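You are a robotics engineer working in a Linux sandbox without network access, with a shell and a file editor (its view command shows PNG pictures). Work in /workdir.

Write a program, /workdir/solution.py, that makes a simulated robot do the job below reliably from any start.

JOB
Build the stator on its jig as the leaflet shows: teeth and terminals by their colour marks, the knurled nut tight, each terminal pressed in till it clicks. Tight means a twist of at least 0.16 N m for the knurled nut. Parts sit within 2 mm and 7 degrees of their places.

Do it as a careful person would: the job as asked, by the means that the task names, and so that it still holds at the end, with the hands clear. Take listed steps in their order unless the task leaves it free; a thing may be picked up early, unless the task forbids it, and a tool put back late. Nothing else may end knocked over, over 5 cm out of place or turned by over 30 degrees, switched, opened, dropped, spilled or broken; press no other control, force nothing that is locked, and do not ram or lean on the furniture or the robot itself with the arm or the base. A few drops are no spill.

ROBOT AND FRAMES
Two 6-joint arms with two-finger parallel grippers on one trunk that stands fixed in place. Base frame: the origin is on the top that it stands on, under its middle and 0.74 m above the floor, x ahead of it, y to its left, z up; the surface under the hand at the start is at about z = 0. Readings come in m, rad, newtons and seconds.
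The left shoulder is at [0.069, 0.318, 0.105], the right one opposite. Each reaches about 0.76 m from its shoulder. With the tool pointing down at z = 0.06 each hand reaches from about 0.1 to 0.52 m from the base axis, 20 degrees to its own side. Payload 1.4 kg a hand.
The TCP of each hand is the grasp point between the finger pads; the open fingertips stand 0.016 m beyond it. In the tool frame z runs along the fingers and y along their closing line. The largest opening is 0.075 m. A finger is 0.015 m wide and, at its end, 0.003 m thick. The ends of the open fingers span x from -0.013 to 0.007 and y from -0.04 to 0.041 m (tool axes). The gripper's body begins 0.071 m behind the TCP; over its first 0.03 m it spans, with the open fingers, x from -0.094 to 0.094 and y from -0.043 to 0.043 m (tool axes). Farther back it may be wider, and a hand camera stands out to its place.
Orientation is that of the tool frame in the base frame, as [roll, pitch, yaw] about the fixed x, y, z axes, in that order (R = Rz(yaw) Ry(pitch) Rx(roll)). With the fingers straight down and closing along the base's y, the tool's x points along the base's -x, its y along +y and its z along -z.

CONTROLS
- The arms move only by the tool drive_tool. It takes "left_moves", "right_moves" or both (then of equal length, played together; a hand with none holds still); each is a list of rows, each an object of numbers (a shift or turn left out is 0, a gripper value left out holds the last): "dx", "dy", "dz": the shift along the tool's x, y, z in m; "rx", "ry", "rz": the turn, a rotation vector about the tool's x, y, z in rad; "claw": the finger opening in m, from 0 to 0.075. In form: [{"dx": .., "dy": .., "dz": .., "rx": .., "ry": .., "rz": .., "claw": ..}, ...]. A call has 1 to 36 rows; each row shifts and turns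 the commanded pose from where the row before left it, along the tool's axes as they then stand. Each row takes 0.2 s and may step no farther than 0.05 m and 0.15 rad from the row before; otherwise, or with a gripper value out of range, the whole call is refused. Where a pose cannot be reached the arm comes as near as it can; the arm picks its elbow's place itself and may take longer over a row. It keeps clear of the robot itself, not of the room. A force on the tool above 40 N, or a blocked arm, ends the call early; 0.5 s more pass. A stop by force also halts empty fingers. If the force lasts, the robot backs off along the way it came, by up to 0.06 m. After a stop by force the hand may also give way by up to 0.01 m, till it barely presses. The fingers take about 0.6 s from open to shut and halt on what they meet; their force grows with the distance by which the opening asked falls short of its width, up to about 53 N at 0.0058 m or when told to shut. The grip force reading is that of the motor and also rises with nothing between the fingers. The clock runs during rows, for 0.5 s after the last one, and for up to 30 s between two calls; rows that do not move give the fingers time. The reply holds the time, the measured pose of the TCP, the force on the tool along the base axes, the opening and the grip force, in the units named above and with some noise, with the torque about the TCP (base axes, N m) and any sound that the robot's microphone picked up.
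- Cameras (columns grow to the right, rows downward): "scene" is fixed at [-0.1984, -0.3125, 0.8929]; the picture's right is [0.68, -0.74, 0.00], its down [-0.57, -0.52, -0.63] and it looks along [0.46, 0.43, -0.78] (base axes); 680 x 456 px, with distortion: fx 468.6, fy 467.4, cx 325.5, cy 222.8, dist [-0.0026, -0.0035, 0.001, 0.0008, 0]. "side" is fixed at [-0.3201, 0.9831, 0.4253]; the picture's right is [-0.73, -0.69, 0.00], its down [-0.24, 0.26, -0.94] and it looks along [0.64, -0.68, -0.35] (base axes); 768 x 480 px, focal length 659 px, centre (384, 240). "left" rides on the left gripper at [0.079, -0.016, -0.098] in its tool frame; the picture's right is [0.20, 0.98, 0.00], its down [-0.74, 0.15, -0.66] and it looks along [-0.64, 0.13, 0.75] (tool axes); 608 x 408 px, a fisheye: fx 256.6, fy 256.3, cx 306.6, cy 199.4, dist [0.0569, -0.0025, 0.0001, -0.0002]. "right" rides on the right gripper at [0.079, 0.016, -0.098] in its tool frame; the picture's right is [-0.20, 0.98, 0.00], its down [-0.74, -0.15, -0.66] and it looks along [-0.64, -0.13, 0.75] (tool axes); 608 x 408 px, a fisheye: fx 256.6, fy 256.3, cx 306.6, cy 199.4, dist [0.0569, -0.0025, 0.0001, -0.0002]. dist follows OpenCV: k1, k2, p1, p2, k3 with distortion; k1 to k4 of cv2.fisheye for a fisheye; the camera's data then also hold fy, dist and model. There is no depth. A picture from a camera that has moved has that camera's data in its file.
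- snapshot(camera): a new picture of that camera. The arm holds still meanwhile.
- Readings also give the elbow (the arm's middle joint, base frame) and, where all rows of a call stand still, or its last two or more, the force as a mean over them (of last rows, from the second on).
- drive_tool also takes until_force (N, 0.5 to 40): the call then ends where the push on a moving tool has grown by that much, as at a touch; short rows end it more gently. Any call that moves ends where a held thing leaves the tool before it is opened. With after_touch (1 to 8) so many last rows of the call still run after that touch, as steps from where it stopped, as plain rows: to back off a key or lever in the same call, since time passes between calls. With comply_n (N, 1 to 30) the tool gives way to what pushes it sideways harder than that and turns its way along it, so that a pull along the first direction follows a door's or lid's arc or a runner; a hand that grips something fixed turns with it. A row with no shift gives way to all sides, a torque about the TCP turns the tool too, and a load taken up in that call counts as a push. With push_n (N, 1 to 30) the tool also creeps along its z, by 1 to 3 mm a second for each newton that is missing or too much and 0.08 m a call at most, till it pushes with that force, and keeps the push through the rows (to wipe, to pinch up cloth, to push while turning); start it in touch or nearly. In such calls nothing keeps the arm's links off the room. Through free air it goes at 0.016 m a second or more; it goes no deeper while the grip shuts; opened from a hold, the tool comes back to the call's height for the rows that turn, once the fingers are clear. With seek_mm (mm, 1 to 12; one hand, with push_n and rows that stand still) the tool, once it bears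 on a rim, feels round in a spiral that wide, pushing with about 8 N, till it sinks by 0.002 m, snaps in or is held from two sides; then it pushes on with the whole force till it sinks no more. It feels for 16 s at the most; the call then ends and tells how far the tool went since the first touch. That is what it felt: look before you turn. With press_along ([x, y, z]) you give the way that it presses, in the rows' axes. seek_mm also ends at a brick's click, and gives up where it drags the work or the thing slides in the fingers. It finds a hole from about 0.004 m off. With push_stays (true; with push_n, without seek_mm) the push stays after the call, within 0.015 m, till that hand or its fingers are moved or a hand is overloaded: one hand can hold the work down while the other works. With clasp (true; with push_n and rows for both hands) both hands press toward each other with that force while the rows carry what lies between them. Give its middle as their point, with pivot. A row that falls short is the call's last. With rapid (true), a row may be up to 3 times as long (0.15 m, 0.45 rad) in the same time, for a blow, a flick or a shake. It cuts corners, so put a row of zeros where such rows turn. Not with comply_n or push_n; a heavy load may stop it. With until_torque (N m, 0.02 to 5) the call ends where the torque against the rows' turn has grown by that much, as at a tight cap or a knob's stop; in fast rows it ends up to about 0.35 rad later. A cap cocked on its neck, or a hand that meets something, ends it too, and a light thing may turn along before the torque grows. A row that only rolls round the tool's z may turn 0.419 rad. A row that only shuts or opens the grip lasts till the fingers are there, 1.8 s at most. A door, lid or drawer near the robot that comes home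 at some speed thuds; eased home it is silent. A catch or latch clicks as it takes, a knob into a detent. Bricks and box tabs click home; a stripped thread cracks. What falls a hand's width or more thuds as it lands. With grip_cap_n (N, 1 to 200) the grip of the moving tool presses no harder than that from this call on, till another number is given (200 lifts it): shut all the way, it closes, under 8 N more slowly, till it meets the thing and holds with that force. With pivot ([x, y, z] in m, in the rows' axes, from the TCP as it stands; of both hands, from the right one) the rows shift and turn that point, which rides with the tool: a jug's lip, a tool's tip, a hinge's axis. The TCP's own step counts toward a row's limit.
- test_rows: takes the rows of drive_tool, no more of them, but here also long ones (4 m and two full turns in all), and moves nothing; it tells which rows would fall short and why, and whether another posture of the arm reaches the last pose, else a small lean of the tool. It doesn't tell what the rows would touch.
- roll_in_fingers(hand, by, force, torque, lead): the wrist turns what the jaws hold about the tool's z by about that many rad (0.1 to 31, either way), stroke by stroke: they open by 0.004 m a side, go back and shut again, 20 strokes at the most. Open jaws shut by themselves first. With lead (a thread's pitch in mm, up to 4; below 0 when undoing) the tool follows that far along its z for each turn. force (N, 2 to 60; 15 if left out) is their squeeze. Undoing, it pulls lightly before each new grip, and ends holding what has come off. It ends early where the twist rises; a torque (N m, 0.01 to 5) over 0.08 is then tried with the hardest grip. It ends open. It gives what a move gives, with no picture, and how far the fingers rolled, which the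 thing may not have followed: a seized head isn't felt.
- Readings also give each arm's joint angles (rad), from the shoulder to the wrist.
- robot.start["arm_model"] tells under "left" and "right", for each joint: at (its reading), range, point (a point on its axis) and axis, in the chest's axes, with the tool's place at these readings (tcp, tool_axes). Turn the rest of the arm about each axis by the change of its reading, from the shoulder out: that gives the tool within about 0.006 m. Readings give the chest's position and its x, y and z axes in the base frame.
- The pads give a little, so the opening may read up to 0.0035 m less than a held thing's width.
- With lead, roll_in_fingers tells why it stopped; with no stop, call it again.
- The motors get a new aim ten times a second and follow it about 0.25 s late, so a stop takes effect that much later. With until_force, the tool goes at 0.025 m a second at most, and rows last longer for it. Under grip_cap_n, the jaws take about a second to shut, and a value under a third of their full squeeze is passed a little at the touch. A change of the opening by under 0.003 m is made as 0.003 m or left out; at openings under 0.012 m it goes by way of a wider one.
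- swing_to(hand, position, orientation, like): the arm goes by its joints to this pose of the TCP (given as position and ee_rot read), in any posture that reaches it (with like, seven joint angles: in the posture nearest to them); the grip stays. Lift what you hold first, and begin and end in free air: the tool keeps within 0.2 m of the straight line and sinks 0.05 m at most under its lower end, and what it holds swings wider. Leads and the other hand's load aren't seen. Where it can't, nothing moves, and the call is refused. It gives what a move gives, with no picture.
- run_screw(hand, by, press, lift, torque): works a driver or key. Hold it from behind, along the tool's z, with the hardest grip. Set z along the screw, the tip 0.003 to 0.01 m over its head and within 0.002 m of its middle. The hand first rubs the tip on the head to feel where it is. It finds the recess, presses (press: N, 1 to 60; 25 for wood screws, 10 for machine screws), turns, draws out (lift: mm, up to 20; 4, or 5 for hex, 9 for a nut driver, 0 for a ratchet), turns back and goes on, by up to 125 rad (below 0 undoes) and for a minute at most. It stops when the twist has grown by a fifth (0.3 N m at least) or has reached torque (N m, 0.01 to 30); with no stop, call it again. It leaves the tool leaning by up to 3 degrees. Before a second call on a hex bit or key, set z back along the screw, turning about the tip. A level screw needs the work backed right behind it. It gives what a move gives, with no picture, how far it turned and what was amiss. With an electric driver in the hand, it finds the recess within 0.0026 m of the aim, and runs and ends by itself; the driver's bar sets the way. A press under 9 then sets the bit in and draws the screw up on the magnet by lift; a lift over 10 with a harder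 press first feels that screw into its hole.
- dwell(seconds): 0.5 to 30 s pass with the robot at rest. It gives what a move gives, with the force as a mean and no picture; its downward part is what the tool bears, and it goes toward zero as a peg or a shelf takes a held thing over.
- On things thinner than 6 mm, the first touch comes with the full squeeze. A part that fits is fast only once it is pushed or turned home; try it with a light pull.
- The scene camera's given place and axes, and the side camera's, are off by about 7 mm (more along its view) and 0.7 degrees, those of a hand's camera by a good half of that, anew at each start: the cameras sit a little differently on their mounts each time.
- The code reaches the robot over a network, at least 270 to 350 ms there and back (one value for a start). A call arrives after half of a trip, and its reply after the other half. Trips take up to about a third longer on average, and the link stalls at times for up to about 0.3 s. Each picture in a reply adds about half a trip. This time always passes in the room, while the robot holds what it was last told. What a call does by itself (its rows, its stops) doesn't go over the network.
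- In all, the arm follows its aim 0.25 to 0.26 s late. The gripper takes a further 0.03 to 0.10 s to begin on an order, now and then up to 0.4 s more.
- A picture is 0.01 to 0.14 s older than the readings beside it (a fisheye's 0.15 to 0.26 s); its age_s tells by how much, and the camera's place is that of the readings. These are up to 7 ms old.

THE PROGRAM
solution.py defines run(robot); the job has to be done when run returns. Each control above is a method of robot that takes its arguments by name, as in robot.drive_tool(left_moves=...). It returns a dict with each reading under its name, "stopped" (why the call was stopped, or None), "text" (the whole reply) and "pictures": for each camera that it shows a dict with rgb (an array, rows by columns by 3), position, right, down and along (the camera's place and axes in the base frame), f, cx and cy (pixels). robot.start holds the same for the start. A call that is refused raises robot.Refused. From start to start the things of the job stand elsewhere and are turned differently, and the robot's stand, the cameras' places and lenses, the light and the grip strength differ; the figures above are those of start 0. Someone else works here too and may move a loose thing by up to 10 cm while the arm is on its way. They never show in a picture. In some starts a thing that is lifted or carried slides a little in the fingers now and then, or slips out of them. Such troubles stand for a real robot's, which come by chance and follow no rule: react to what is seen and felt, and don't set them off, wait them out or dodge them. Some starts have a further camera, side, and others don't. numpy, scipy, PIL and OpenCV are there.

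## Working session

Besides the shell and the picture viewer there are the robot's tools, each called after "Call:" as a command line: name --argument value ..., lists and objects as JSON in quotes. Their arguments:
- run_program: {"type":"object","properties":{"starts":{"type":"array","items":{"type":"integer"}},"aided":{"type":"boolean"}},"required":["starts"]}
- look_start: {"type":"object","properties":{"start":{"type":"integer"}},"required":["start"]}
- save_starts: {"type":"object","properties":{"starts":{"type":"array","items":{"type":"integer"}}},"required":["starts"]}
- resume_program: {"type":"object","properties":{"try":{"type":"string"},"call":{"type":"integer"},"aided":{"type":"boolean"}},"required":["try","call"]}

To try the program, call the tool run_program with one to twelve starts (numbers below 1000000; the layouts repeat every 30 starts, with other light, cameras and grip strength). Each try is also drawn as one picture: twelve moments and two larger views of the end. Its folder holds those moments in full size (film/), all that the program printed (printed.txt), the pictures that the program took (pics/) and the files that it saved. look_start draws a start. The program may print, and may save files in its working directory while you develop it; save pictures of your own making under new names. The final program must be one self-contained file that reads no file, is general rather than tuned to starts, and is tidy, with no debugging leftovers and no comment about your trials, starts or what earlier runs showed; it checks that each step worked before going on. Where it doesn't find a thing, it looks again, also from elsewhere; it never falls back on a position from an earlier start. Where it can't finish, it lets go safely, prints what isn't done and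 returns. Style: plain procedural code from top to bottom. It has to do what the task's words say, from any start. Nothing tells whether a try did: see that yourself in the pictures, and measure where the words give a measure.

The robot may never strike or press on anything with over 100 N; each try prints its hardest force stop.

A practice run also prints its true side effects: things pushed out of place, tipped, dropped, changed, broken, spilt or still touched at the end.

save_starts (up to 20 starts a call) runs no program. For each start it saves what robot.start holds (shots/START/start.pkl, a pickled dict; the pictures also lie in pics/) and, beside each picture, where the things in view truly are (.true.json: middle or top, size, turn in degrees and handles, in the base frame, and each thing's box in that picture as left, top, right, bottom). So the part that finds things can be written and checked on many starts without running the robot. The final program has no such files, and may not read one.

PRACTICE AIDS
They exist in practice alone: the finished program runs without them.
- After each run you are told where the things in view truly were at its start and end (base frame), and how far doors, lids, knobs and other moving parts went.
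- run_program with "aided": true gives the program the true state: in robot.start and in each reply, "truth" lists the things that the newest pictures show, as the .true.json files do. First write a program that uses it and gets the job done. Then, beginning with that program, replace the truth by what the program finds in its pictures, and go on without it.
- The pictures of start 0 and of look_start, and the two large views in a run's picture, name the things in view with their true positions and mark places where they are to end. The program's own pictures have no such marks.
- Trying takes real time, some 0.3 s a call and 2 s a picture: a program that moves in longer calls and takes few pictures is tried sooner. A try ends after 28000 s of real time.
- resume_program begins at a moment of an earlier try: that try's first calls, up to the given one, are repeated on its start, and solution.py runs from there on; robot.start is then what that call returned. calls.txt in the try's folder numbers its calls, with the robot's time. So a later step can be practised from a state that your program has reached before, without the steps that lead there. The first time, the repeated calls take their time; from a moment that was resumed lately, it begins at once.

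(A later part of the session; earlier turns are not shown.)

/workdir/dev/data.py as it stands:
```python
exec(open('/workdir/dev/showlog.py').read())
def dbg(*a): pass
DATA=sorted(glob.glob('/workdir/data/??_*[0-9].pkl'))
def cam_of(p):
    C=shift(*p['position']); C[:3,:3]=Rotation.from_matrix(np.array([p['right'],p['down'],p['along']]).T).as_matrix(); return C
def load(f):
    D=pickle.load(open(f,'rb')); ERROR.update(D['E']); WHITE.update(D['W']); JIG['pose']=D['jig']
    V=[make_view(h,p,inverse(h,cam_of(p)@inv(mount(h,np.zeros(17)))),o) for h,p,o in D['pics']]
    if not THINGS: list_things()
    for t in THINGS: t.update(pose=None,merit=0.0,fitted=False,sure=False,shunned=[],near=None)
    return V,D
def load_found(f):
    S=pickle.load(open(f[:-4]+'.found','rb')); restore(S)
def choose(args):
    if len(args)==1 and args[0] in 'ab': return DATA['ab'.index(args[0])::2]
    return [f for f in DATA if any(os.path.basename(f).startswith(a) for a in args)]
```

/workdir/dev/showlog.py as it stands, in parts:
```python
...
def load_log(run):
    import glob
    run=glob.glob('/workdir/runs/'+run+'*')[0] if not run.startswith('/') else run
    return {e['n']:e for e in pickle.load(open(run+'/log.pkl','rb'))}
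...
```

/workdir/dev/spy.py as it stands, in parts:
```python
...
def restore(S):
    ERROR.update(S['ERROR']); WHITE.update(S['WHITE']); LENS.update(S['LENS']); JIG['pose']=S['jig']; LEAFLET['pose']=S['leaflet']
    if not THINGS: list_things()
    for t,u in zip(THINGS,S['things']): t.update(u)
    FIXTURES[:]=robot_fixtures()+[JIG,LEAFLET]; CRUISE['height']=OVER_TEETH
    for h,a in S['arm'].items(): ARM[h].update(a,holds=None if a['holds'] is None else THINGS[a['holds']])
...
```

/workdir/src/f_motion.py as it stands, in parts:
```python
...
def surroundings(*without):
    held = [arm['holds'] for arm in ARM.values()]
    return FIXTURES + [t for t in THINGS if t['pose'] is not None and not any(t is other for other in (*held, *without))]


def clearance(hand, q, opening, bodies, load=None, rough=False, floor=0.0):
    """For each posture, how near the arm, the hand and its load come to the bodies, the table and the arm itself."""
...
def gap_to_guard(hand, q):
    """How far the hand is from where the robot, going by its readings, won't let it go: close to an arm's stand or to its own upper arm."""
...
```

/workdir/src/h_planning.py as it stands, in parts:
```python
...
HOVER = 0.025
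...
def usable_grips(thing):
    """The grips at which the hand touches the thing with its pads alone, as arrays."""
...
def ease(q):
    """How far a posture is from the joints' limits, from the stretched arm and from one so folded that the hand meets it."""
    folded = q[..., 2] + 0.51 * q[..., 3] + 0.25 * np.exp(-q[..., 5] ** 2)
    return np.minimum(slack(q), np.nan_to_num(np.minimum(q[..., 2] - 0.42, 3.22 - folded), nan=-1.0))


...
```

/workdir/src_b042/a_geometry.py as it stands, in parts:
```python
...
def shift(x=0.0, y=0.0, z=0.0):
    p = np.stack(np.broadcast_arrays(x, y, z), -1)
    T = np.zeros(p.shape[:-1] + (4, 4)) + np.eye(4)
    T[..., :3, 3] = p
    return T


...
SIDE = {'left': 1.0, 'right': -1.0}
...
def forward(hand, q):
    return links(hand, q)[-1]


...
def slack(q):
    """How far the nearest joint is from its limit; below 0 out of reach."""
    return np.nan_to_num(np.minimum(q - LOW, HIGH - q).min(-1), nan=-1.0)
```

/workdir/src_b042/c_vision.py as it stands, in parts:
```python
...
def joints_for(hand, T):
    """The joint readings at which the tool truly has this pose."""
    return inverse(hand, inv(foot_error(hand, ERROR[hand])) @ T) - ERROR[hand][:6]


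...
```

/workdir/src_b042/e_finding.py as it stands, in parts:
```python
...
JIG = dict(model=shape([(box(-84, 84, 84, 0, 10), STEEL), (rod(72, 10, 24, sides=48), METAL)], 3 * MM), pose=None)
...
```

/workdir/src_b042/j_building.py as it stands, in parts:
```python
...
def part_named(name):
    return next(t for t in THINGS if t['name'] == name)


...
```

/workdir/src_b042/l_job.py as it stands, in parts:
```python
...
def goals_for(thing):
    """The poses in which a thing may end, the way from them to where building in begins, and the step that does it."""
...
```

```bash
cd /workdir && cut -c1-200 runs/044_start76/debug.txt | grep -v home | head -70
```

```text
[980] resumed (np.float64(0.031664428703098046), '/workdir/runs/042_start76/ck_979.pkl')
[981]    travel left 2.0 (-1.8 4.3 5.0 | -0.6 0.7 0.1) [  7.   7.  10.  -9.  -0. -11.]
[982]    travel right 1.0 (2.5 -0.0 0.2 | -0.1 0.3 -0.1) [ 0. -6.  6. -3. -2. -1.]
[983] rivals [0.73 0.64] [0.98 0.96]
[983] inspect red terminal 0.731 0.975 (-0.9 -3.8 2.7 | -0.6 0.0 0.0) 
[984]    travel right 0.1 (0.0 0.1 -0.3 | -0.2 -0.1 -0.1) [ 0. -4.  2.  2. -2. -3.]
[985] rivals [0.71 0.61] [0.98 0.96]
[985] inspect red terminal 0.713 0.975 (-0.1 0.2 -0.0 | 0.3 0.0 -0.0) 
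[985] PLAN right red terminal [ 0.358 -0.09   0.007] lying 2 1.5 FINAL
[986]   call test_rows right {} t None F None w None {'every row is in reach': ''}
[987]   call test_rows right {} t None F None w None {'every row is in reach': ''}
[988]    travel right 1.0 (1.8 0.3 0.6 | 0.1 0.3 0.4) [ 1. -2.  4. -0.  3.  2.]
[989] inspect red terminal 0.519 0.881 (-2.0 -0.9 0.9 | 0.5 -0.0 -0.0) 
[992] down 0.0 [0.0001 0.0002 0.0002] [0.7, -0.3, 0.3]
[993] down 0.003 [ 0.0005  0.0002 -0.0002] [0.2, -1.1, 2.5]
[995] inspect red terminal 0.243 0.621 (-0.7 0.2 0.4 | 1.7 0.4 0.0) 
[995] grip off (0.5 1.2 -0.5 | 1.3 -0.2 1.0)
[996] shut 0.01 0.012 56.7
[998] load 0 [0.23 0.21] [0.71 0.67] (-0.1 -0.3 -0.3 | 0.0 -0.0 -0.0)
[999]    travel right 0.9 (1.3 0.6 -3.9 | 0.2 -0.1 0.7) [ 2. -8. -0. 10. -4.  6.]
[1000] load 1 [0.3  0.47] [0.72 0.86] (0.2 -0.3 1.3 | 0.1 0.2 -0.0)
[1000] locate 0.73 (0.7 -2.0 3.4 | -0.1 -0.0 0.2)
[1000] board 0.594 (0.8 1.1 0.7 | -0.0 0.0 1.1) mandrel[0.291, 0.225, 0.065]-106/0 board[0.291, 0.226, 0.084]-89/0 nut[0.291, 0.225, 0.102]180/0
[1002] locate 0.506 (1.9 -2.6 3.9 | -0.1 -0.1 0.0)
[1002] board 0.544 (1.3 1.2 0.8 | 0.0 -0.0 1.4) mandrel[0.291, 0.225, 0.065]-106/0 board[0.291, 0.226, 0.084]-89/0 nut[0.291, 0.225, 0.102]180/0
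[1002] over socket board[0.291, 0.226, 0.084]-89/0
[1005]    at 0.011 (-0.1 1.2 13.7 | 0.2 -0.2 -0.1) [-0.4, 0.2, 0.2] 
[1006]    at 0.008 (1.0 0.2 10.4 | 0.2 -0.1 -0.1) [0.2, 4.8, 2.0] 
[1007]    at 0.005 (-0.7 1.5 7.6 | 0.3 -0.0 0.1) [-0.6, -3.5, -0.6] 
[1008]    at 0.002 (1.6 2.3 7.5 | 1.0 -0.5 -0.1) [-1.0, 0.2, 1.4] 
[1009]    at -0.001 (2.4 2.9 7.4 | 1.3 -1.0 -0.1) [-0.6, 2.8, 2.2] 
[1010]    press 5 (-2.6 -1.9 -0.0 | -0.8 1.3 0.2) [0.3, -4.8, -0.1] 
[1011]    press 10 (-3.0 -1.3 -3.2 | -0.8 0.8 0.3) [-1.1, 1.5, 12.0] 
[1012]   call drive_tool right {} t 2023.2 F [-1.6, 0.7, 16.7] w 0.011 {'heard': 'snap'}
[1012]    press 15 (-4.2 -2.1 -6.2 | -1.1 0.7 0.2) [-1.6, 0.7, 16.7] snap
[1018] locate 0.543 (0.7 -2.1 3.7 | -0.1 0.0 0.0)
[1018] board 0.479 (0.9 1.2 0.8 | 0.0 -0.0 3.5) mandrel[0.291, 0.226, 0.065]-106/0 board[0.291, 0.226, 0.084]-86/0 nut[0.291, 0.226, 0.102]180/0
[1018] SITS red terminal 0.35 0.901 428.409 (0.3 -0.2 1.4 | 0.1 -0.5 -0.0) 
[1018] == checkpoint fitted red terminal t 2031.6
[1019]    travel right 2.0 (-1.4 -2.2 -1.5 | 0.2 -0.2 -0.1) [-3.  2. -2.  2.  2. -8.]
[1020]    travel left 2.0 (2.9 -1.7 -3.1 | 0.7 -0.7 0.2) [  6. -16.  20.  -8. -12. -16.]
[1021] locate 0.862 (-0.5 0.2 0.7 | -0.0 0.0 -0.0)
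[1021] board 0.529 (0.5 0.7 0.6 | -0.0 0.0 3.4) mandrel[0.291, 0.226, 0.065]-106/0 board[0.291, 0.226, 0.084]-86/0 nut[0.291, 0.226, 0.102]180/0
[1021] ALIGN (np.float64(0.0008693807012950506), np.float64(0.059963567392330316)) 0.004
[1023] locate 0.772 (-0.6 0.5 1.1 | -0.0 0.0 0.0)
[1023] board 0.551 (0.6 0.7 0.2 | -0.0 0.0 3.4) mandrel[0.291, 0.226, 0.065]-106/0 board[0.291, 0.226, 0.084]-86/0 nut[0.291, 0.226, 0.102]180/0
[1023] nut 0.592 (0.5 -0.3 -1.1 | -0.0 0.0 0.0)
[1028] locate 0.807 (-0.9 -0.2 1.2 | -0.1 0.0 -0.1)
[1028] board 0.603 (0.0 1.2 0.2 | -0.0 0.0 0.9) mandrel[0.29, 0.226, 0.065]-108/0 board[0.29, 0.226, 0.084]-89/0 nut[0.29, 0.226, 0.102]177/0
[1030] locate 0.782 (-0.9 -0.2 1.2 | -0.0 0.0 -0.0)
[1030] board 0.582 (0.2 1.1 0.2 | -0.0 0.0 -0.2) mandrel[0.29, 0.226, 0.065]-109/0 board[0.29, 0.226, 0.084]-90/0 nut[0.29, 0.226, 0.102]176/0
[1032] locate 0.766 (-1.0 -0.4 1.2 | -0.1 0.0 -0.1)
[1032] board 0.616 (0.3 1.0 0.2 | -0.0 0.0 -0.2) mandrel[0.29, 0.226, 0.065]-109/0 board[0.29, 0.226, 0.084]-90/0 nut[0.29, 0.226, 0.102]176/0
[1034] locate 0.779 (-0.8 -0.3 1.1 | -0.1 0.0 -0.0)
[1034] board 0.606 (0.3 0.9 0.3 | -0.0 0.0 -0.2) mandrel[0.29, 0.226, 0.065]-109/0 board[0.29, 0.226, 0.084]-90/0 nut[0.29, 0.226, 0.102]176/0
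[1036] locate 0.815 (-0.8 -0.3 1.1 | -0.1 0.1 -0.0)
[1036] board 0.586 (0.5 0.7 0.3 | 0.0 0.0 -0.3) mandrel[0.29, 0.226, 0.065]-109/0 board[0.29, 0.226, 0.084]-90/0 nut[0.29, 0.225, 0.102]176/0
[1038] locate 0.768 (-1.2 -0.3 1.3 | -0.1 0.1 -0.1)
[1038] board 0.613 (0.3 0.4 0.3 | -0.0 0.0 0.1) mandrel[0.29, 0.225, 0.065]-109/0 board[0.29, 0.225, 0.084]-90/0 nut[0.29, 0.225, 0.102]176/0
[1043]    travel left 2.0 (-0.2 0.8 0.1 | -0.5 0.0 0.2) [  9. -11.  17.  -5.  -4. -10.]
[1044] locate 0.847 (-0.2 1.0 1.0 | -0.1 0.0 0.2)
[1044] board 0.571 (0.2 0.2 0.3 | -0.0 0.0 -0.1) mandrel[0.29, 0.225, 0.065]-109/0 board[0.29, 0.225, 0.084]-90/0 nut[0.29, 0.225, 0.102]176/0
[1044] ALIGN (np.float64(0.00027627009233502386), np.float64(-0.0015244641788160088)) 0.004
[1045]    travel left 1.4 (-2.1 2.0 5.1 | -0.3 0.7 -0.0) [  5.  11.   7.  -6.   1. -13.]
[1045] END t 2074.9
```

Call:
resume_program --try "042_start36" --call 873 --aided true

```text
start 36: the program ran to its end; ended at 3102 s after 820 calls; force stops 0; side effects: none; picture: runs/045_start36/film.png
truly, at the start (base frame, m): red wound tooth middle [0.047, -0.15, 0.031], turned -142.0 degrees; red wound tooth middle [0.078, -0.046, 0.031], turned -45.0 degrees; yellow wound tooth middle [0.283, -0.674, 0.031], turned -180.0 degrees; yellow wound tooth middle [0.071, 0.171, 0.031], turned -129.0 degrees; blue wound tooth middle [0.069, -0.506, 0.031], turned -17.0 degrees; blue wound tooth middle [0.189, 0.165, 0.031], turned -47.0 degrees; red wound tooth middle [0.407, -0.314, 0.031], turned -12.0 degrees; red wound tooth middle [0.4, -0.146, 0.031], turned -63.0 degrees; yellow wound tooth middle [0.13, -0.134, 0.011], turned 12.0 degrees; yellow wound tooth middle [0.138, -0.646, 0.031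], turned 7.0 degrees; blue wound tooth middle [0.362, -0.201, 0.011], turned -16.0 degrees; blue wound tooth middle [0.084, -0.556, 0.031], turned -66.0 degrees; stator sleeve middle [0.342, 0.193, 0.015], turned -164.0 degrees; centring mandrel middle [0.332, -0.049, 0.041], turned -177.0 degrees; connection board middle [0.376, -0.4, 0.008], turned -78.0 degrees; knurled nut middle [0.322, -0.53, 0.01], turned -81.0 degrees
truly, at the end (base frame, m): red wound tooth middle [0.211, -0.196, 0.046], turned 135.0 degrees; red wound tooth middle [0.269, -0.254, 0.046], turned -45.0 degrees; yellow wound tooth middle [0.201, -0.235, 0.046], turned -165.0 degrees; yellow wound tooth middle [0.201, -0.214, 0.046], turned 165.0 degrees; blue wound tooth middle [0.269, -0.196, 0.046], turned 45.0 degrees; blue wound tooth middle [0.211, -0.254, 0.046], turned -135.0 degrees; red wound tooth middle [0.229, -0.185, 0.046], turned 104.0 degrees; red wound tooth middle [0.25, -0.265, 0.046], turned -76.0 degrees; yellow wound tooth middle [0.279, -0.236, 0.046], turned -15.0 degrees; yellow wound tooth middle [0.28, -0.214, 0.046], turned 15.0 degrees; blue wound tooth middle [0.229, -0.265, 0.046], turned -105.0 degrees; blue wound tooth middle [0.251, -0.186, 0.046], turned 76.0 degrees; stator sleeve middle [0.239, -0.225, 0.039], turned 90.0 degrees; centring mandrel middle [0.239, -0.225, 0.065], turned -160.0 degrees; connection board middle [0.24, -0.225, 0.084], turned -90.0 degrees; knurled nut middle [0.239, -0.225, 0.102], turned -12.0 degrees
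the robot doesn't let the left hand get to its place
the red terminal doesn't go in
the red terminal doesn't go in
the red terminal doesn't go in
the red terminal doesn't go in
the red terminal doesn't go in
not done []
```

```bash
cd /workdir && cut -c1-220 runs/045_start36/debug.txt | head -130
```

```text
[874] resumed (np.float64(0.04788079524694977), '/workdir/runs/042_start36/ck_873.pkl')
[875]    travel left 10.0 (0.1 -2.6 2.6 | 0.1 0.5 0.1) [ -6.  16. -11.   5.  -4.  -2.]
[876]    travel right 1.0 (-6.9 -1.8 0.5 | 0.5 -0.3 -0.4) [ -2. -15.   9.   6.   1.  -3.]
[877] rivals [0.7 0.6] [0.97 0.94]
[877] inspect red terminal 0.7 0.966 (1.4 0.3 1.8 | 2.0 0.1 0.0) 
[878]    travel right 0.2 (0.2 1.5 2.3 | -0.3 -0.1 0.1) [ -0. -13.  16.   2.  -2.  -1.]
[879] rivals [0.55 0.48] [0.94 0.94]
[879] inspect red terminal 0.553 0.943 (-3.3 0.8 -0.6 | -0.2 -0.3 0.1) 
[879] PLAN right red terminal [ 0.375 -0.529  0.007] lying 8 2.5 [0.166 0.07  0.006]
[880]   call test_rows right {} t None F None w None {'every row is in reach': ''}
[881]   call test_rows right {} t None F None w None {'every row is in reach': ''}
[882]    travel right 0.1 (-2.1 3.0 0.4 | -0.1 -0.2 -0.0) [ 3. -3.  1.  3.  0.  0.]
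[883] inspect red terminal 0.685 0.948 (1.8 1.5 0.3 | 0.3 0.1 0.0) 
[884]    home [-1.7  2.  -0.8]
[885]    home [-0.3  0.1 -0.9]
[886]    home [ 0.7 -0.6  1.1]
[887] down 0.0 [-0.001   0.0001  0.0011] [0.1, -0.2, 1.1]
[888] down 0.003 [-0.0012 -0.0003 -0.0014] [-1.4, 0.3, 1.6]
[889] down 0.006 [-0.0003  0.001  -0.0015] [0.1, -0.8, 3.8]
[891] inspect red terminal 0.47 0.951 (-0.1 0.5 -0.0 | -0.1 -0.0 -0.0) 
[891] grip off (-1.4 0.4 -0.4 | 0.2 0.2 0.3)
[892] shut 0.01 0.012 54.3
[894] load 0 [0.28 0.29] [0.91 0.94] (-0.4 -0.2 0.1 | -0.0 0.0 0.0)
[895]    travel right 1.0 (-5.1 -2.4 0.7 | -0.6 -0.1 0.0) [ -7.  10. -13.   5.  -9.  -2.]
[896] load 0 [0.33 0.36] [0.93 0.92] (-0.6 -0.1 0.1 | 0.0 -0.0 0.0)
[897]    home [-2.1  0.5  2.3]
[898]    home [-0.9 -0.1  0.1]
[899] down 0.0 [-0.0009  0.0005  0.0015] [-0.4, -0.5, 2.0]
[900] down 0.003 [-0.0005  0.0004  0.0014] [-0.6, -1.2, 1.9]
[905] inspect red terminal 0.628 0.933 (0.9 -0.0 1.9 | -0.4 0.2 -0.0) 
[905] PLAN left red terminal [0.174 0.087 0.006] lying 1 1.3 FINAL
[906]    travel right 0.2 (3.9 -1.6 0.9 | 0.4 0.1 -0.1) [-0. -2.  2.  4.  3.  1.]
[907]   call test_rows left {} t None F None w None {'every row is in reach': ''}
[908]   call test_rows left {} t None F None w None {'every row is in reach': ''}
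[909]    travel left 0.3 (0.2 -3.0 -3.1 | -0.4 0.3 0.1) [-11.  -9.  -3.  18.   2.  -5.]
[910] inspect red terminal 0.565 0.951 (-0.1 0.0 -1.8 | -0.8 -0.2 -0.0) 
[911]    home [-0.7 -1.6  0.5]
[912]    home [-0.   0.1  0.9]
[913] down 0.0 [-0.     -0.0005 -0.0015] [0.5, 0.3, 0.8]
[914] down 0.003 [-0.     -0.0003 -0.0026] [0.7, 1.3, 3.5]
[915] down 0.006 [-0.0002 -0.0005 -0.0027] [0.3, 2.5, 6.7]
[917] inspect red terminal 0.418 0.556 (-0.1 0.3 0.3 | 0.6 0.1 -0.0) 
[917] grip off (-0.8 -0.0 -2.7 | 0.4 0.1 0.5)
[918] shut 0.01 0.012 54.2
[920] load 1 [0.53 0.58] [0.67 0.84] (-0.1 0.2 1.0 | -0.1 0.0 0.0)
[921]    travel left 1.0 (-3.6 -0.7 2.3 | -0.2 -0.1 0.1) [ -7. -13.  22. -12.  -3.  -5.]
[922] load 0 [0.41 0.58] [0.85 0.88] (0.0 0.0 0.0 | -0.0 0.0 -0.0)
[922] locate 0.686 (-1.2 0.8 2.2 | 0.1 0.0 -0.0)
[922] board 0.595 (-0.7 0.4 0.8 | 0.0 0.0 -2.2) mandrel[0.24, -0.225, 0.065]-154/0 board[0.24, -0.225, 0.084]-92/0 nut[0.24, -0.225, 0.102]-5/0
[924] locate 0.688 (1.3 1.3 2.0 | 0.1 -0.0 0.1)
[924] board 0.557 (-0.8 0.4 1.5 | -0.0 0.0 -2.5) mandrel[0.24, -0.225, 0.065]-154/0 board[0.24, -0.225, 0.084]-92/0 nut[0.24, -0.225, 0.102]-5/0
[924] over socket board[0.24, -0.225, 0.084]-92/0
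[925]    home [ 0.2 -0.1 -2. ]
[926]    home [ 0.5 -0.1 -0.1]
[927]    at 0.011 (-0.8 0.2 9.5 | 0.2 -0.0 -0.2) [-0.4, 0.6, 0.1] 
[928]    at 0.008 (0.7 -0.1 6.9 | -0.2 -0.2 -0.1) [-0.9, -0.6, 0.8] 
[929]    at 0.005 (0.3 -0.1 4.1 | -0.2 -0.2 -0.1) [-0.4, -1.7, -0.2] 
[930]    at 0.002 (0.7 -0.2 2.1 | -0.3 -0.4 -0.0) [-0.8, -1.9, 1.6] 
[931]    at -0.001 (0.5 -0.6 1.9 | -0.4 -0.4 -0.1) [-0.9, -2.3, 2.5] 
[932]    at -0.004 (-0.2 -1.2 1.6 | -0.3 -0.5 -0.2) [0.0, 4.2, 1.3] 
[933]    at -0.007 (1.1 -1.2 1.6 | -0.4 -0.7 0.0) [-0.4, 0.4, 2.0] 
[934]   call drive_tool left {} t 1823.9 F [-0.8, 0.5, 4.5] w 0.01 {'left hand out of reach, approached as far as the arm can': "row 2 (row 2: the arm would meet the robot's body; short by 0.004 m and 0.017 rad)"}
[934]    press 5 (0.5 -1.3 -0.8 | -0.6 -0.6 -0.2) [-0.8, 0.5, 4.5] 
[935]   call drive_tool left {} t 1825.0 F [0.5, -2.0, 6.2] w 0.01 {'left hand out of reach, approached as far as the arm can': "row 1 (row 1: the arm would meet the robot's body; short by 0.024 m and 0.07 rad)"}
[935]    press 10 (0.4 -1.4 -0.8 | -0.5 -0.6 -0.2) [0.5, -2.0, 6.2] 
[936]   call drive_tool left {} t 1826.0 F [-0.8, -0.6, 7.2] w 0.01 {'left hand out of reach, approached as far as the arm can': "row 1 (row 1: the arm would meet the robot's body; short by 0.032 m and 0.087 rad)"}
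[936]    press 15 (0.4 -1.4 -0.9 | -0.5 -0.6 -0.2) [-0.8, -0.6, 7.2] 
[937]   call drive_tool left {} t 1827.1 F [-0.2, -0.9, 6.6] w 0.01 {'left hand out of reach, approached as far as the arm can': "row 1 (row 1: the arm would meet the robot's body; short by 0.032 m and 0.087 rad)"}
[937]    press 20 (0.4 -1.4 -0.9 | -0.5 -0.6 -0.2) [-0.2, -0.9, 6.6] 
[938]   call drive_tool left {} t 1828.2 F [-1.8, -0.8, 5.8] w 0.01 {'left hand out of reach, approached as far as the arm can': "row 1 (row 1: the arm would meet the robot's body; short by 0.03 m and 0.087 rad)"}
[938]    press 25 (0.4 -1.4 -0.9 | -0.5 -0.6 -0.2) [-1.8, -0.8, 5.8] 
[939]   call drive_tool left {} t 1829.3 F [-1.0, 0.3, 6.4] w 0.01 {'left hand out of reach, approached as far as the arm can': "row 1 (row 1: the arm would meet the robot's body; short by 0.004 m and 0.017 rad)"}
[941] load 0 [0.3 0.5] [0.85 0.92] (0.0 0.0 0.0 | -0.0 0.0 0.0)
[941] locate 0.493 (-4.7 1.2 1.8 | 0.1 0.1 -0.1)
[941] board 0.314 (-5.1 1.5 2.8 | -0.0 -0.0 -17.0) mandrel[0.236, -0.224, 0.067]-156/4 board[0.234, -0.223, 0.086]-106/3 nut[0.234, -0.223, 0.103]-8/4
[943] locate 0.573 (-3.8 0.6 2.2 | 0.1 0.1 -0.2)
[943] board 0.369 (-8.5 2.2 7.8 | -0.0 -0.0 -21.2) mandrel[0.234, -0.224, 0.069]-159/9 board[0.231, -0.223, 0.092]-111/2 nut[0.229, -0.222, 0.105]-11/9
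[943] over socket board[0.231, -0.223, 0.092]-111/2
[944]    home [-11.2   6.6  -8.9]
[945]    home [-11.    2.6  -7.2]
[946]    home [-7.3 -0.8 -4.6]
[947]    at 0.011 (-4.9 -3.0 6.1 | -0.4 2.0 -0.6) [0.5, 1.0, -0.4] 
[948]    at 0.008 (-5.3 -3.1 5.2 | -0.4 2.0 -0.6) [-0.6, 0.0, 0.3] 
[949]    at 0.005 (-5.3 -2.6 0.3 | -0.3 2.0 -0.7) [-0.3, -0.4, 0.3] 
[950]    at 0.002 (-5.4 -2.4 -2.2 | -0.3 2.0 -0.7) [-0.4, -1.4, -0.4] 
[951]    at -0.001 (-5.5 -2.1 -7.0 | -0.3 2.0 -0.7) [-0.4, -0.1, 0.5] 
[952]    at -0.004 (-5.5 -2.5 -8.7 | -0.2 2.1 -0.6) [0.4, 0.8, 0.5] 
[953]    at -0.007 (-5.1 -2.7 -11.7 | -0.4 2.0 -0.6) [0.2, -0.7, 0.6] 
[954]    at -0.01 (-5.0 -3.2 -14.3 | -0.4 1.9 -0.6) [-0.4, -0.2, 1.3] 
[955]   call drive_tool left {} t 1854.5 F [-1.5, -1.2, 6.5] w 0.01 {'left hand out of reach, approached as far as the arm can': "row 4 (row 4: the arm would meet the robot's body; short by 0.004 m and 0.0 rad)"}
[955]    press 5 (-7.6 -4.1 -18.3 | -0.3 2.1 -0.8) [-1.5, -1.2, 6.5] 
[956]   call drive_tool left {} t 1855.8 F [1.0, -1.5, 6.2] w 0.01 {'left hand out of reach, approached as far as the arm can': "row 2 (row 2: the arm would meet the robot's body; short by 0.012 m and 0.035 rad)"}
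[956]    press 10 (-9.1 -5.0 -18.3 | -0.7 2.2 -1.0) [1.0, -1.5, 6.2] 
[957]   call drive_tool left {} t 1857.1 F [-0.6, -3.9, 1.4] w 0.01 {'left hand out of reach, approached as far as the arm can': "row 2 (row 2: the arm would meet the robot's body; short by 0.018 m and 0.052 rad)"}
[957]    press 15 (-35.5 -6.5 -50.9 | 1.4 9.5 -3.4) [-0.6, -3.9, 1.4] 
[958]   call drive_tool left {} t 1858.4 F [-0.9, -2.7, 1.7] w 0.01 {'left hand out of reach, approached as far as the arm can': "row 2 (row 2: the arm would meet the robot's body; short by 0.014 m and 0.052 rad)"}
[958]    press 20 (-45.2 -9.3 -59.6 | 2.0 12.0 -4.4) [-0.9, -2.7, 1.7] 
[959]   call drive_tool left {} t 1859.7 F [-0.1, -3.5, 0.3] w 0.01 {'left hand out of reach, approached as far as the arm can': "row 2 (row 2: the arm would meet the robot's body; short by 0.016 m and 0.052 rad)"}
[959]    press 25 (-51.3 -13.8 -60.2 | 1.7 12.6 -5.4) [-0.1, -3.5, 0.3] 
[960]   call drive_tool left {} t 1863.2 F [0.6, 2.9, 0.3] w 0.01 {'left hand out of reach, approached as far as the arm can': "row 13 (row 13: the arm would meet the robot's body; short by 0.004 m and 0.017 rad)"}
[962] load 0 [0.32 0.41] [0.86 0.89] (0.0 0.0 0.0 | -0.0 0.0 0.0)
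[962] locate 0.71 (-1.7 0.4 2.1 | 0.0 0.0 -0.1)
[962] board 0.092 (-9.2 3.5 -1.3 | -0.0 0.0 -19.7) mandrel[0.24, -0.226, 0.065]-160/0 board[0.24, -0.226, 0.084]-112/0 nut[0.24, -0.226, 0.102]-12/0
[964] locate 0.635 (1.3 1.0 2.5 | 0.1 -0.0 0.1)
[964] board 0.104 (-6.2 2.1 1.0 | -0.0 -0.0 -5.4) mandrel[0.24, -0.226, 0.065]-160/0 board[0.24, -0.226, 0.084]-112/0 nut[0.24, -0.226, 0.102]-12/0
[964] over socket board[0.24, -0.226, 0.084]-112/0
[965]    home [ 0.3  1.  -2.6]
[966]    home [ 0.4  0.8 -0.9]
[967]    home [-0.4 -0.8  1.2]
[968]    at 0.011 (-0.1 1.1 10.7 | 0.1 0.2 0.2) [-0.9, 0.4, 0.7] 
[969]    at 0.008 (-0.6 0.5 9.4 | -0.1 0.2 0.1) [0.0, -0.2, 1.0] 
[970]    at 0.005 (-0.8 0.8 6.6 | -0.1 0.2 0.1) [0.7, -0.7, 0.3] 
[971]    at 0.002 (-0.7 0.6 3.4 | -0.2 0.0 0.0) [-0.2, 0.1, 0.4] 
[972]    at -0.001 (-0.2 -0.1 1.2 | -0.2 0.0 0.1) [-0.8, 0.0, 0.9] 
[973]    at -0.004 (0.5 -0.1 0.9 | -0.5 -0.6 0.1) [-0.5, -2.1, 3.5] 
[974]    at -0.007 (0.7 0.0 0.7 | -0.4 -0.7 0.2) [-0.6, 0.6, 2.8] 
[975]    press 5 (-1.0 -0.1 -0.8 | -0.2 0.2 -0.3) [-0.7, 0.7, 3.0] 
[976]    press 10 (-1.7 0.2 -2.7 | -0.0 0.5 -0.1) [-1.6, -1.6, 10.7] 
[977]    press 15 (-2.7 0.7 -4.7 | 0.3 0.5 -0.1) [-0.7, 0.1, 15.1] 
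[978]    press 20 (-3.3 1.9 -8.1 | 0.8 0.7 -0.2) [-1.8, -1.1, 20.9] 
[979]   call drive_tool left {} t 1897.0 F [-2.1, 0.9, 1.4] w 0.01 {'stopped': 'stopped in row 6 (left hand): the arm was blocked; the commanded pose is now the measured one', 'stopped in row 6 (left hand)': 'the arm was
[979]    press 25 (1.0 0.7 3.3 | -0.6 -1.9 0.4) [-2.1, 0.9, 1.4] 
[982] load 0 [0.48 0.51] [0.89 0.89] (0.0 0.0 0.0 | -0.0 0.0 0.0)
[982] locate 0.686 (-1.4 0.6 1.8 | 0.1 0.0 -0.0)
[982] board 0.075 (-8.6 2.6 0.3 | -0.0 -0.0 -26.2) mandrel[0.241, -0.226, 0.065]-160/0 board[0.241, -0.226, 0.084]-112/0 nut[0.241, -0.226, 0.102]-12/0
[984] locate 0.603 (1.0 1.0 2.4 | 0.1 -0.0 -0.0)
[984] board 0.081 (-8.8 3.3 -0.2 | 0.0 -0.0 -11.9) mandrel[0.241, -0.226, 0.065]-160/0 board[0.241, -0.226, 0.084]-112/0 nut[0.241, -0.226, 0.102]-12/0
[984] over socket board[0.241, -0.226, 0.084]-112/0
[985]    home [ 0.2  0.1 -2.4]
[986]    home [ 0.2  0.1 -2.4]
```

```bash
cd /workdir && cut -c1-220 runs/045_start36/debug.txt | grep -E 'PLAN|MISHAP|snap|checkpoint|SITS|load|meet' | head -100
```

```text
[879] PLAN right red terminal [ 0.375 -0.529  0.007] lying 8 2.5 [0.166 0.07  0.006]
[894] load 0 [0.28 0.29] [0.91 0.94] (-0.4 -0.2 0.1 | -0.0 0.0 0.0)
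[896] load 0 [0.33 0.36] [0.93 0.92] (-0.6 -0.1 0.1 | 0.0 -0.0 0.0)
[905] PLAN left red terminal [0.174 0.087 0.006] lying 1 1.3 FINAL
[920] load 1 [0.53 0.58] [0.67 0.84] (-0.1 0.2 1.0 | -0.1 0.0 0.0)
[922] load 0 [0.41 0.58] [0.85 0.88] (0.0 0.0 0.0 | -0.0 0.0 -0.0)
[934]   call drive_tool left {} t 1823.9 F [-0.8, 0.5, 4.5] w 0.01 {'left hand out of reach, approached as far as the arm can': "row 2 (row 2: the arm would meet the robot's body; short by 0.004 m and 0.017 rad)"}
[935]   call drive_tool left {} t 1825.0 F [0.5, -2.0, 6.2] w 0.01 {'left hand out of reach, approached as far as the arm can': "row 1 (row 1: the arm would meet the robot's body; short by 0.024 m and 0.07 rad)"}
[936]   call drive_tool left {} t 1826.0 F [-0.8, -0.6, 7.2] w 0.01 {'left hand out of reach, approached as far as the arm can': "row 1 (row 1: the arm would meet the robot's body; short by 0.032 m and 0.087 rad)"}
[937]   call drive_tool left {} t 1827.1 F [-0.2, -0.9, 6.6] w 0.01 {'left hand out of reach, approached as far as the arm can': "row 1 (row 1: the arm would meet the robot's body; short by 0.032 m and 0.087 rad)"}
[938]   call drive_tool left {} t 1828.2 F [-1.8, -0.8, 5.8] w 0.01 {'left hand out of reach, approached as far as the arm can': "row 1 (row 1: the arm would meet the robot's body; short by 0.03 m and 0.087 rad)"}
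[939]   call drive_tool left {} t 1829.3 F [-1.0, 0.3, 6.4] w 0.01 {'left hand out of reach, approached as far as the arm can': "row 1 (row 1: the arm would meet the robot's body; short by 0.004 m and 0.017 rad)"}
[941] load 0 [0.3 0.5] [0.85 0.92] (0.0 0.0 0.0 | -0.0 0.0 0.0)
[955]   call drive_tool left {} t 1854.5 F [-1.5, -1.2, 6.5] w 0.01 {'left hand out of reach, approached as far as the arm can': "row 4 (row 4: the arm would meet the robot's body; short by 0.004 m and 0.0 rad)"}
[956]   call drive_tool left {} t 1855.8 F [1.0, -1.5, 6.2] w 0.01 {'left hand out of reach, approached as far as the arm can': "row 2 (row 2: the arm would meet the robot's body; short by 0.012 m and 0.035 rad)"}
[957]   call drive_tool left {} t 1857.1 F [-0.6, -3.9, 1.4] w 0.01 {'left hand out of reach, approached as far as the arm can': "row 2 (row 2: the arm would meet the robot's body; short by 0.018 m and 0.052 rad)"}
[958]   call drive_tool left {} t 1858.4 F [-0.9, -2.7, 1.7] w 0.01 {'left hand out of reach, approached as far as the arm can': "row 2 (row 2: the arm would meet the robot's body; short by 0.014 m and 0.052 rad)"}
[959]   call drive_tool left {} t 1859.7 F [-0.1, -3.5, 0.3] w 0.01 {'left hand out of reach, approached as far as the arm can': "row 2 (row 2: the arm would meet the robot's body; short by 0.016 m and 0.052 rad)"}
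[960]   call drive_tool left {} t 1863.2 F [0.6, 2.9, 0.3] w 0.01 {'left hand out of reach, approached as far as the arm can': "row 13 (row 13: the arm would meet the robot's body; short by 0.004 m and 0.017 rad)"}
[962] load 0 [0.32 0.41] [0.86 0.89] (0.0 0.0 0.0 | -0.0 0.0 0.0)
[982] load 0 [0.48 0.51] [0.89 0.89] (0.0 0.0 0.0 | -0.0 0.0 0.0)
[996]   call drive_tool left {} t 1927.4 F [-1.7, 2.0, 22.4] w 0.01 {'left hand out of reach, approached as far as the arm can': "row 2 (row 2: the arm would meet the robot's body; short by 0.012 m and 0.035 rad)"}
[999] load 0 [0.43 0.38] [0.88 0.95] (0.0 0.0 0.0 | -0.0 0.0 0.0)
[1002]   call drive_tool left {} t 1938.7 F [-1.5, 3.3, 10.8] w 0.01 {'left hand out of reach, approached as far as the arm can': "row 1 (row 1: the arm would meet the robot's body; short by 0.011 m and 0.035 rad)"}
[1003]   call drive_tool left {} t 1939.8 F [0.8, 5.6, 7.9] w 0.01 {'left hand out of reach, approached as far as the arm can': "row 1 (row 1: the arm would meet the robot's body; short by 0.014 m and 0.035 rad)"}
[1004]   call drive_tool left {} t 1940.9 F [0.1, 1.2, 8.9] w 0.01 {'left hand out of reach, approached as far as the arm can': "row 1 (row 1: the arm would meet the robot's body; short by 0.038 m and 0.105 rad)"}
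[1004] MISHAP the robot doesn't let the left hand get to its place
[1005]   call drive_tool left {} t 1942.0 F [1.0, 1.8, 8.2] w 0.01 {'left hand out of reach, approached as far as the arm can': "row 1 (row 1: the arm would meet the robot's body; short by 0.036 m and 0.087 rad)"}
[1010] load 0 [0.37 0.37] [0.85 0.87] (0.1 0.2 -0.2 | -0.0 0.0 0.0)
[1018] PLAN left red terminal [0.299 0.193 0.008] lying 0 1.3 FINAL
[1032] load 0 [0.4  0.42] [0.64 0.64] (0.1 0.2 -0.1 | -0.0 0.0 0.0)
[1034] load 1 [0.34 0.58] [0.7  0.92] (0.0 0.1 0.8 | -0.1 0.4 0.0)
[1055] load 0 [0.63 0.6 ] [0.88 0.88] (-0.0 -0.0 -0.0 | 0.0 0.0 -0.0)
[1073] load 0 [0.67 0.63] [0.86 0.85] (-0.0 -0.0 0.0 | 0.0 0.0 -0.0)
[1091] load 0 [0.6  0.61] [0.8  0.81] (-0.0 -0.0 0.0 | 0.0 0.0 -0.0)
[1110] load 0 [0.57 0.6 ] [0.75 0.76] (-0.0 -0.0 0.0 | 0.0 0.0 -0.0)
[1127] MISHAP the red terminal doesn't go in
[1130] load 0 [0.45 0.44] [0.63 0.63] (-0.3 -0.0 0.0 | -0.0 0.0 -0.0)
[1139] PLAN left red terminal [0.299 0.195 0.008] lying 0 1.3 FINAL
[1154] load 0 [0.52 0.55] [0.67 0.67] (-0.3 0.2 -0.2 | -0.0 0.0 0.0)
[1156] load 1 [0.3  0.62] [0.64 0.85] (0.2 0.1 1.1 | -0.1 0.0 0.0)
[1176] load 0 [0.65 0.65] [0.88 0.87] (-0.0 -0.0 -0.0 | 0.0 0.0 -0.0)
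[1195] load 0 [0.65 0.66] [0.88 0.87] (-0.0 -0.0 -0.0 | 0.0 0.0 -0.0)
[1214] load 0 [0.58 0.58] [0.88 0.88] (-0.0 0.0 -0.0 | -0.0 -0.0 0.0)
[1233] load 0 [0.62 0.66] [0.85 0.85] (-0.0 -0.0 0.0 | 0.0 0.0 -0.0)
[1252] MISHAP the red terminal doesn't go in
[1256] load 0 [0.52 0.52] [0.7  0.69] (-0.3 -0.1 -0.1 | 0.0 -0.0 -0.0)
[1264] PLAN left red terminal [0.3   0.195 0.007] lying 0 1.3 FINAL
[1278] load 0 [0.52 0.54] [0.71 0.71] (-0.2 0.2 0.1 | -0.0 0.0 0.0)
[1280] load 1 [0.38 0.6 ] [0.71 0.88] (0.0 0.1 0.8 | -0.1 0.3 0.0)
[1299] load 0 [0.6  0.62] [0.87 0.87] (-0.0 -0.0 -0.0 | -0.0 0.0 -0.0)
[1320] load 0 [0.66 0.67] [0.86 0.86] (-0.0 -0.0 -0.0 | -0.0 0.0 -0.0)
[1339] load 0 [0.64 0.65] [0.86 0.86] (-0.0 -0.0 -0.0 | -0.0 0.0 0.0)
[1360] load 0 [0.64 0.63] [0.87 0.9 ] (0.0 0.0 0.0 | -0.0 0.0 0.0)
[1380] MISHAP the red terminal doesn't go in
[1383] load 0 [0.54 0.54] [0.7 0.7] (-0.3 -0.0 -0.2 | 0.0 -0.0 0.0)
[1391] PLAN left red terminal [0.299 0.191 0.008] lying 0 1.3 FINAL
[1405] load 0 [0.45 0.43] [0.78 0.78] (-0.4 0.3 -0.3 | -0.0 -0.0 0.0)
[1407] load 0 [0.44 0.64] [0.76 0.75] (0.0 0.0 0.0 | 0.0 0.0 -0.0)
[1428] load 0 [0.42 0.6 ] [0.76 0.78] (0.0 -0.0 0.0 | 0.0 0.0 -0.0)
[1448] load 0 [0.45 0.56] [0.77 0.77] (0.0 0.0 0.0 | 0.0 0.0 -0.0)
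[1469] load 0 [0.42 0.59] [0.74 0.75] (0.0 -0.0 0.0 | 0.0 0.0 -0.0)
[1488] load 0 [0.42 0.6 ] [0.72 0.75] (0.0 -0.0 0.0 | 0.0 0.0 -0.0)
[1508] MISHAP the red terminal doesn't go in
[1511] load 0 [0.42 0.42] [0.76 0.77] (0.0 -0.0 -0.1 | 0.0 0.0 -0.0)
[1519] PLAN left red terminal [0.297 0.192 0.007] lying 0 1.3 FINAL
[1533] load 0 [0.43 0.42] [0.79 0.77] (0.2 0.2 -0.1 | -0.0 0.0 0.0)
[1535] load 0 [0.36 0.57] [0.79 0.77] (0.0 0.0 0.0 | -0.0 0.0 -0.0)
[1556] load 0 [0.4  0.61] [0.8  0.78] (0.0 -0.0 0.0 | 0.0 0.0 -0.0)
[1575] load 0 [0.4  0.59] [0.8  0.81] (0.0 -0.0 0.0 | 0.0 0.0 -0.0)
[1589] load 0 [0.36 0.52] [0.77 0.77] (0.0 0.0 0.0 | -0.0 0.0 -0.0)
[1604] load 0 [0.33 0.52] [0.78 0.78] (0.0 0.0 0.0 | -0.0 0.0 -0.0)
[1619] MISHAP the red terminal doesn't go in
[1622] load 0 [0.47 0.48] [0.81 0.8 ] (-0.1 0.0 0.3 | -0.0 0.0 -0.0)
[1631] PLAN right red terminal [0.298 0.192 0.008] lying 2 1.6 FINAL
[1647] load 0 [0.4  0.49] [0.39 0.39] (-1.2 0.3 -0.3 | -0.0 -0.0 0.0)
[1649] load 1 [0.24 0.62] [0.38 0.79] (1.3 -0.0 -2.2 | -0.0 -0.1 0.0)
[1665]   call drive_tool right {} t 3058.7 F [-0.1, 0.3, 15.7] w 0.01 {'heard': 'snap'}
[1665]    press 15 (-0.6 -0.3 -7.2 | 0.1 0.2 0.2) [-0.1, 0.3, 15.7] snap
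[1671] SITS red terminal 0.298 0.752 371.659 (-0.5 -0.3 1.1 | 0.3 -0.3 0.0) 
[1671] == checkpoint fitted red terminal t 3067.1
```

```bash
cd /workdir && cat > t87.py <<'EOF'
exec(open('dev/data.py').read())
S=pickle.load(open('runs/042_start36/ck_873.pkl','rb')); restore(S)
L=load_log('045_start36')
e=L[924]; restore(e['state'])
servo=pickle.load(open('runs/045_start36/servo.pkl','rb'))
k=0
for s in servo:
    hand,touch,kind,aim,sent,joints=s[:6]
    if kind=='terminal' and hand=='left' and touch:
        print(forward(hand,sent)[:3,3].round(3),forward(hand,joints)[:3,3].round(3),gap_to_guard(hand,sent[None]).round(4),gap_to_guard(hand,joints[None]).round(4), joints.round(2)); k+=1
        if k>12: break
restore(S)
t=part_named('red terminal'); goals,lead,_=goals_for(t); G=usable_grips(t); 
print(goals[0][:3,3], JIG['pose'][:3,3])
for hand in SIDE:
    for g in np.nonzero(G['final'])[0]:
        tools=np.array([[goal@lead,shift(z=HOVER)@goal,goal] for goal in goals])@G['tool'][g]
        q=joints_for(hand,tools); r=ease(q).min(1)
        for i in np.nonzero(r>-0.1)[0]:
            print(hand,g,i,ease(q[i]).round(2),slack(q[i]).round(2),q[i,-1].round(2),'guard',gap_to_guard(hand,q[i]).round(3),'low',gap_to_guard(hand,joints_for(hand,shift(z=-0.04)@tools[i,-1])[None]).round(3),'clear',clearance(hand,q[i],0.012,surroundings(t),floor=-0.006).round(4))
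EOF
python3 t87.py
```

```text
[ 0.195 -0.218  0.117] [ 0.199 -0.214  0.121] [0.0149] [0.0206] [ 1.57  0.74  1.11  1.01  2.25 -1.94]
[ 0.197 -0.217  0.113] [ 0.2   -0.215  0.118] [0.0125] [0.0186] [ 1.56  0.74  1.13  0.98  2.25 -1.95]
[ 0.197 -0.217  0.11 ] [ 0.2   -0.215  0.115] [0.0099] [0.0162] [ 1.56  0.74  1.14  0.97  2.25 -1.94]
[ 0.197 -0.217  0.107] [ 0.2   -0.215  0.113] [0.0074] [0.0144] [ 1.56  0.75  1.14  0.96  2.25 -1.94]
[ 0.196 -0.217  0.104] [ 0.2   -0.215  0.113] [0.0049] [0.014] [ 1.56  0.75  1.15  0.96  2.25 -1.94]
[ 0.196 -0.217  0.101] [ 0.199 -0.216  0.113] [0.0024] [0.0131] [ 1.57  0.75  1.15  0.96  2.25 -1.94]
[ 0.196 -0.217  0.098] [ 0.2   -0.216  0.113] [0.] [0.0131] [ 1.56  0.75  1.14  0.96  2.25 -1.94]
[ 0.199 -0.216  0.11 ] [ 0.199 -0.216  0.11 ] [0.0114] [0.0114] [ 1.56  0.74  1.16  0.94  2.25 -1.94]
[ 0.199 -0.216  0.11 ] [ 0.199 -0.216  0.11 ] [0.0111] [0.0111] [ 1.57  0.75  1.16  0.94  2.25 -1.94]
[ 0.199 -0.216  0.11 ] [ 0.199 -0.216  0.11 ] [0.0111] [0.0111] [ 1.57  0.75  1.16  0.94  2.25 -1.94]
[ 0.199 -0.216  0.11 ] [ 0.199 -0.216  0.11 ] [0.0111] [0.0111] [ 1.57  0.75  1.16  0.94  2.25 -1.94]
[ 0.199 -0.216  0.11 ] [ 0.199 -0.216  0.11 ] [0.0111] [0.0111] [ 1.57  0.75  1.16  0.94  2.25 -1.94]
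[ 0.199 -0.216  0.11 ] [ 0.199 -0.216  0.11 ] [0.0109] [0.0109] [ 1.57  0.75  1.16  0.94  2.25 -1.94]
[ 0.2037 -0.2226  0.0802] [ 0.2385 -0.224   0.    ]
left 0 3 [0.25 0.21 0.21] [0.25 0.21 0.21] [0.99 0.89 0.94 1.14 0.75 1.85] guard [0.035 0.035 0.035] low [0.035] clear [ 0.0038  0.0011 -0.0047]
left 0 11 [0.2  0.12 0.12] [0.2  0.12 0.12] [ 1.58  0.75  1.18  0.92  2.3  -1.94] guard [0.024 0.026 0.005] low [-0.027] clear [0.0232 0.0208 0.0046]
left 1 3 [0.21 0.21 0.21] [0.21 0.21 0.21] [1.   0.9  0.9  1.19 0.8  1.85] guard [0.035 0.035 0.035] low [0.035] clear [ 0.0037  0.0035 -0.0049]
left 1 11 [0.2  0.13 0.13] [0.2  0.13 0.13] [ 1.57  0.76  1.14  0.97  2.25 -1.93] guard [0.03  0.031 0.01 ] low [-0.023] clear [0.0228 0.0204 0.0043]
left 2 3 [0.17 0.19 0.21] [0.17 0.19 0.21] [1.01 0.91 0.85 1.23 0.86 1.85] guard [0.035 0.035 0.035] low [0.035] clear [ 0.0037  0.0061 -0.005 ]
left 2 11 [0.2  0.13 0.13] [0.2  0.13 0.13] [ 1.56  0.77  1.09  1.03  2.2  -1.93] guard [0.035 0.035 0.016] low [-0.018] clear [0.0223 0.0199 0.004 ]
right 0 8 [-0.07 -0.05  0.05] [-0.07 -0.05  0.05] [ 1.26  0.11  2.17  1.48  2.08 -0.69] guard [0.035 0.035 0.035] low [0.035] clear [0.0259 0.0157 0.0046]
right 0 9 [-0.02  0.01  0.07] [-0.02  0.01  0.12] [ 1.39 -0.03  2.3   1.42  2.16 -0.82] guard [0.035 0.035 0.035] low [0.025] clear [0.0259 0.0174 0.0046]
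right 0 10 [ 0.    0.   -0.01] [0.02 0.05 0.17] [ 1.51 -0.2   2.44  1.37  2.22 -0.97] guard [0.035 0.033 0.016] low [-0.005] clear [0.0259 0.0191 0.0046]
right 0 18 [-0.04 -0.04 -0.05] [0.02 0.06 0.17] [-0.55 -0.22  2.45  1.36  0.88  0.83] guard [0.035 0.035 0.032] low [0.028] clear [0.0226 0.0133 0.0046]
right 0 19 [-0.01  0.01  0.02] [-0.01  0.01  0.12] [-0.42 -0.04  2.32  1.41  0.94  0.68] guard [0.035 0.035 0.035] low [0.035] clear [0.0173 0.0125 0.0046]
right 0 20 [-0.07 -0.05  0.06] [-0.07 -0.05  0.06] [-0.29  0.1   2.18  1.48  1.01  0.55] guard [0.035 0.035 0.035] low [0.035] clear [0.0112 0.0101 0.0034]
right 1 8 [-0.06 -0.04  0.07] [-0.06 -0.04  0.07] [ 1.24  0.07  2.17  1.47  2.06 -0.73] guard [0.035 0.035 0.035] low [0.035] clear [0.0259 0.0157 0.0043]
right 1 9 [-0.    0.02  0.08] [-0.    0.02  0.13] [ 1.37 -0.07  2.3   1.41  2.13 -0.87] guard [0.035 0.035 0.035] low [0.027] clear [0.026  0.0174 0.0043]
right 1 10 [0.02 0.03 0.01] [0.03 0.06 0.17] [ 1.49 -0.25  2.43  1.36  2.19 -1.02] guard [0.035 0.035 0.019] low [-0.003] clear [0.0259 0.0189 0.0043]
right 1 11 [-0.09 -0.04 -0.07] [0.02 0.08 0.19] [ 1.6  -0.46  2.55  1.34  2.24 -1.2 ] guard [0.011 0.007 0.   ] low [-0.029] clear [0.0184 0.0143 0.0043]
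right 1 18 [-0.02 -0.01 -0.03] [0.03 0.06 0.18] [-0.52 -0.26  2.44  1.36  0.91  0.89] guard [0.035 0.035 0.033] low [0.029] clear [0.022  0.0131 0.0043]
right 1 19 [-0.    0.02  0.04] [-0.    0.02  0.13] [-0.4  -0.08  2.32  1.4   0.97  0.73] guard [0.035 0.035 0.035] low [0.035] clear [0.0169 0.0124 0.0043]
right 1 20 [-0.05 -0.03  0.07] [-0.05 -0.03  0.07] [-0.28  0.06  2.19  1.46  1.04  0.59] guard [0.035 0.035 0.035] low [0.035] clear [0.0109 0.0104 0.0031]
right 2 7 [-0.09 -0.08  0.02] [-0.09 -0.08  0.02] [ 1.1   0.14  2.06  1.51  1.96 -0.63] guard [0.035 0.035 0.035] low [0.035] clear [0.026  0.0142 0.004 ]
right 2 8 [-0.04 -0.02  0.08] [-0.04 -0.02  0.08] [ 1.22  0.03  2.18  1.45  2.04 -0.77] guard [0.035 0.035 0.035] low [0.035] clear [0.0262 0.0157 0.004 ]
right 2 9 [0.01 0.03 0.1 ] [0.01 0.03 0.14] [ 1.34 -0.11  2.3   1.4   2.1  -0.91] guard [0.035 0.035 0.035] low [0.029] clear [0.0263 0.0174 0.004 ]
right 2 10 [0.03 0.06 0.03] [0.03 0.07 0.18] [ 1.46 -0.29  2.42  1.36  2.16 -1.08] guard [0.035 0.035 0.023] low [-0.] clear [0.0262 0.0185 0.004 ]
right 2 11 [-0.06 -0.01 -0.05] [0.02 0.09 0.2 ] [ 1.56 -0.5   2.53  1.34  2.21 -1.27] guard [0.013 0.009 0.001] low [-0.024] clear [0.0202 0.0166 0.004 ]
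right 2 18 [ 0.    0.02 -0.01] [0.03 0.07 0.18] [-0.49 -0.3   2.43  1.35  0.94  0.94] guard [0.035 0.035 0.034] low [0.029] clear [0.022 0.013 0.004]
right 2 19 [0.01 0.03 0.06] [0.01 0.03 0.14] [-0.38 -0.13  2.31  1.39  1.    0.78] guard [0.035 0.035 0.035] low [0.035] clear [0.0165 0.0123 0.004 ]
right 2 20 [-0.03 -0.02  0.09] [-0.03 -0.02  0.09] [-0.26  0.02  2.19  1.45  1.06  0.63] guard [0.035 0.035 0.035] low [0.035] clear [0.0107 0.0106 0.0031]
right 2 21 [-0.09 -0.07  0.03] [-0.09 -0.07  0.03] [-0.14  0.14  2.07  1.51  1.13  0.49] guard [0.035 0.035 0.035] low [0.035] clear [ 0.0037  0.0061 -0.005 ]
```

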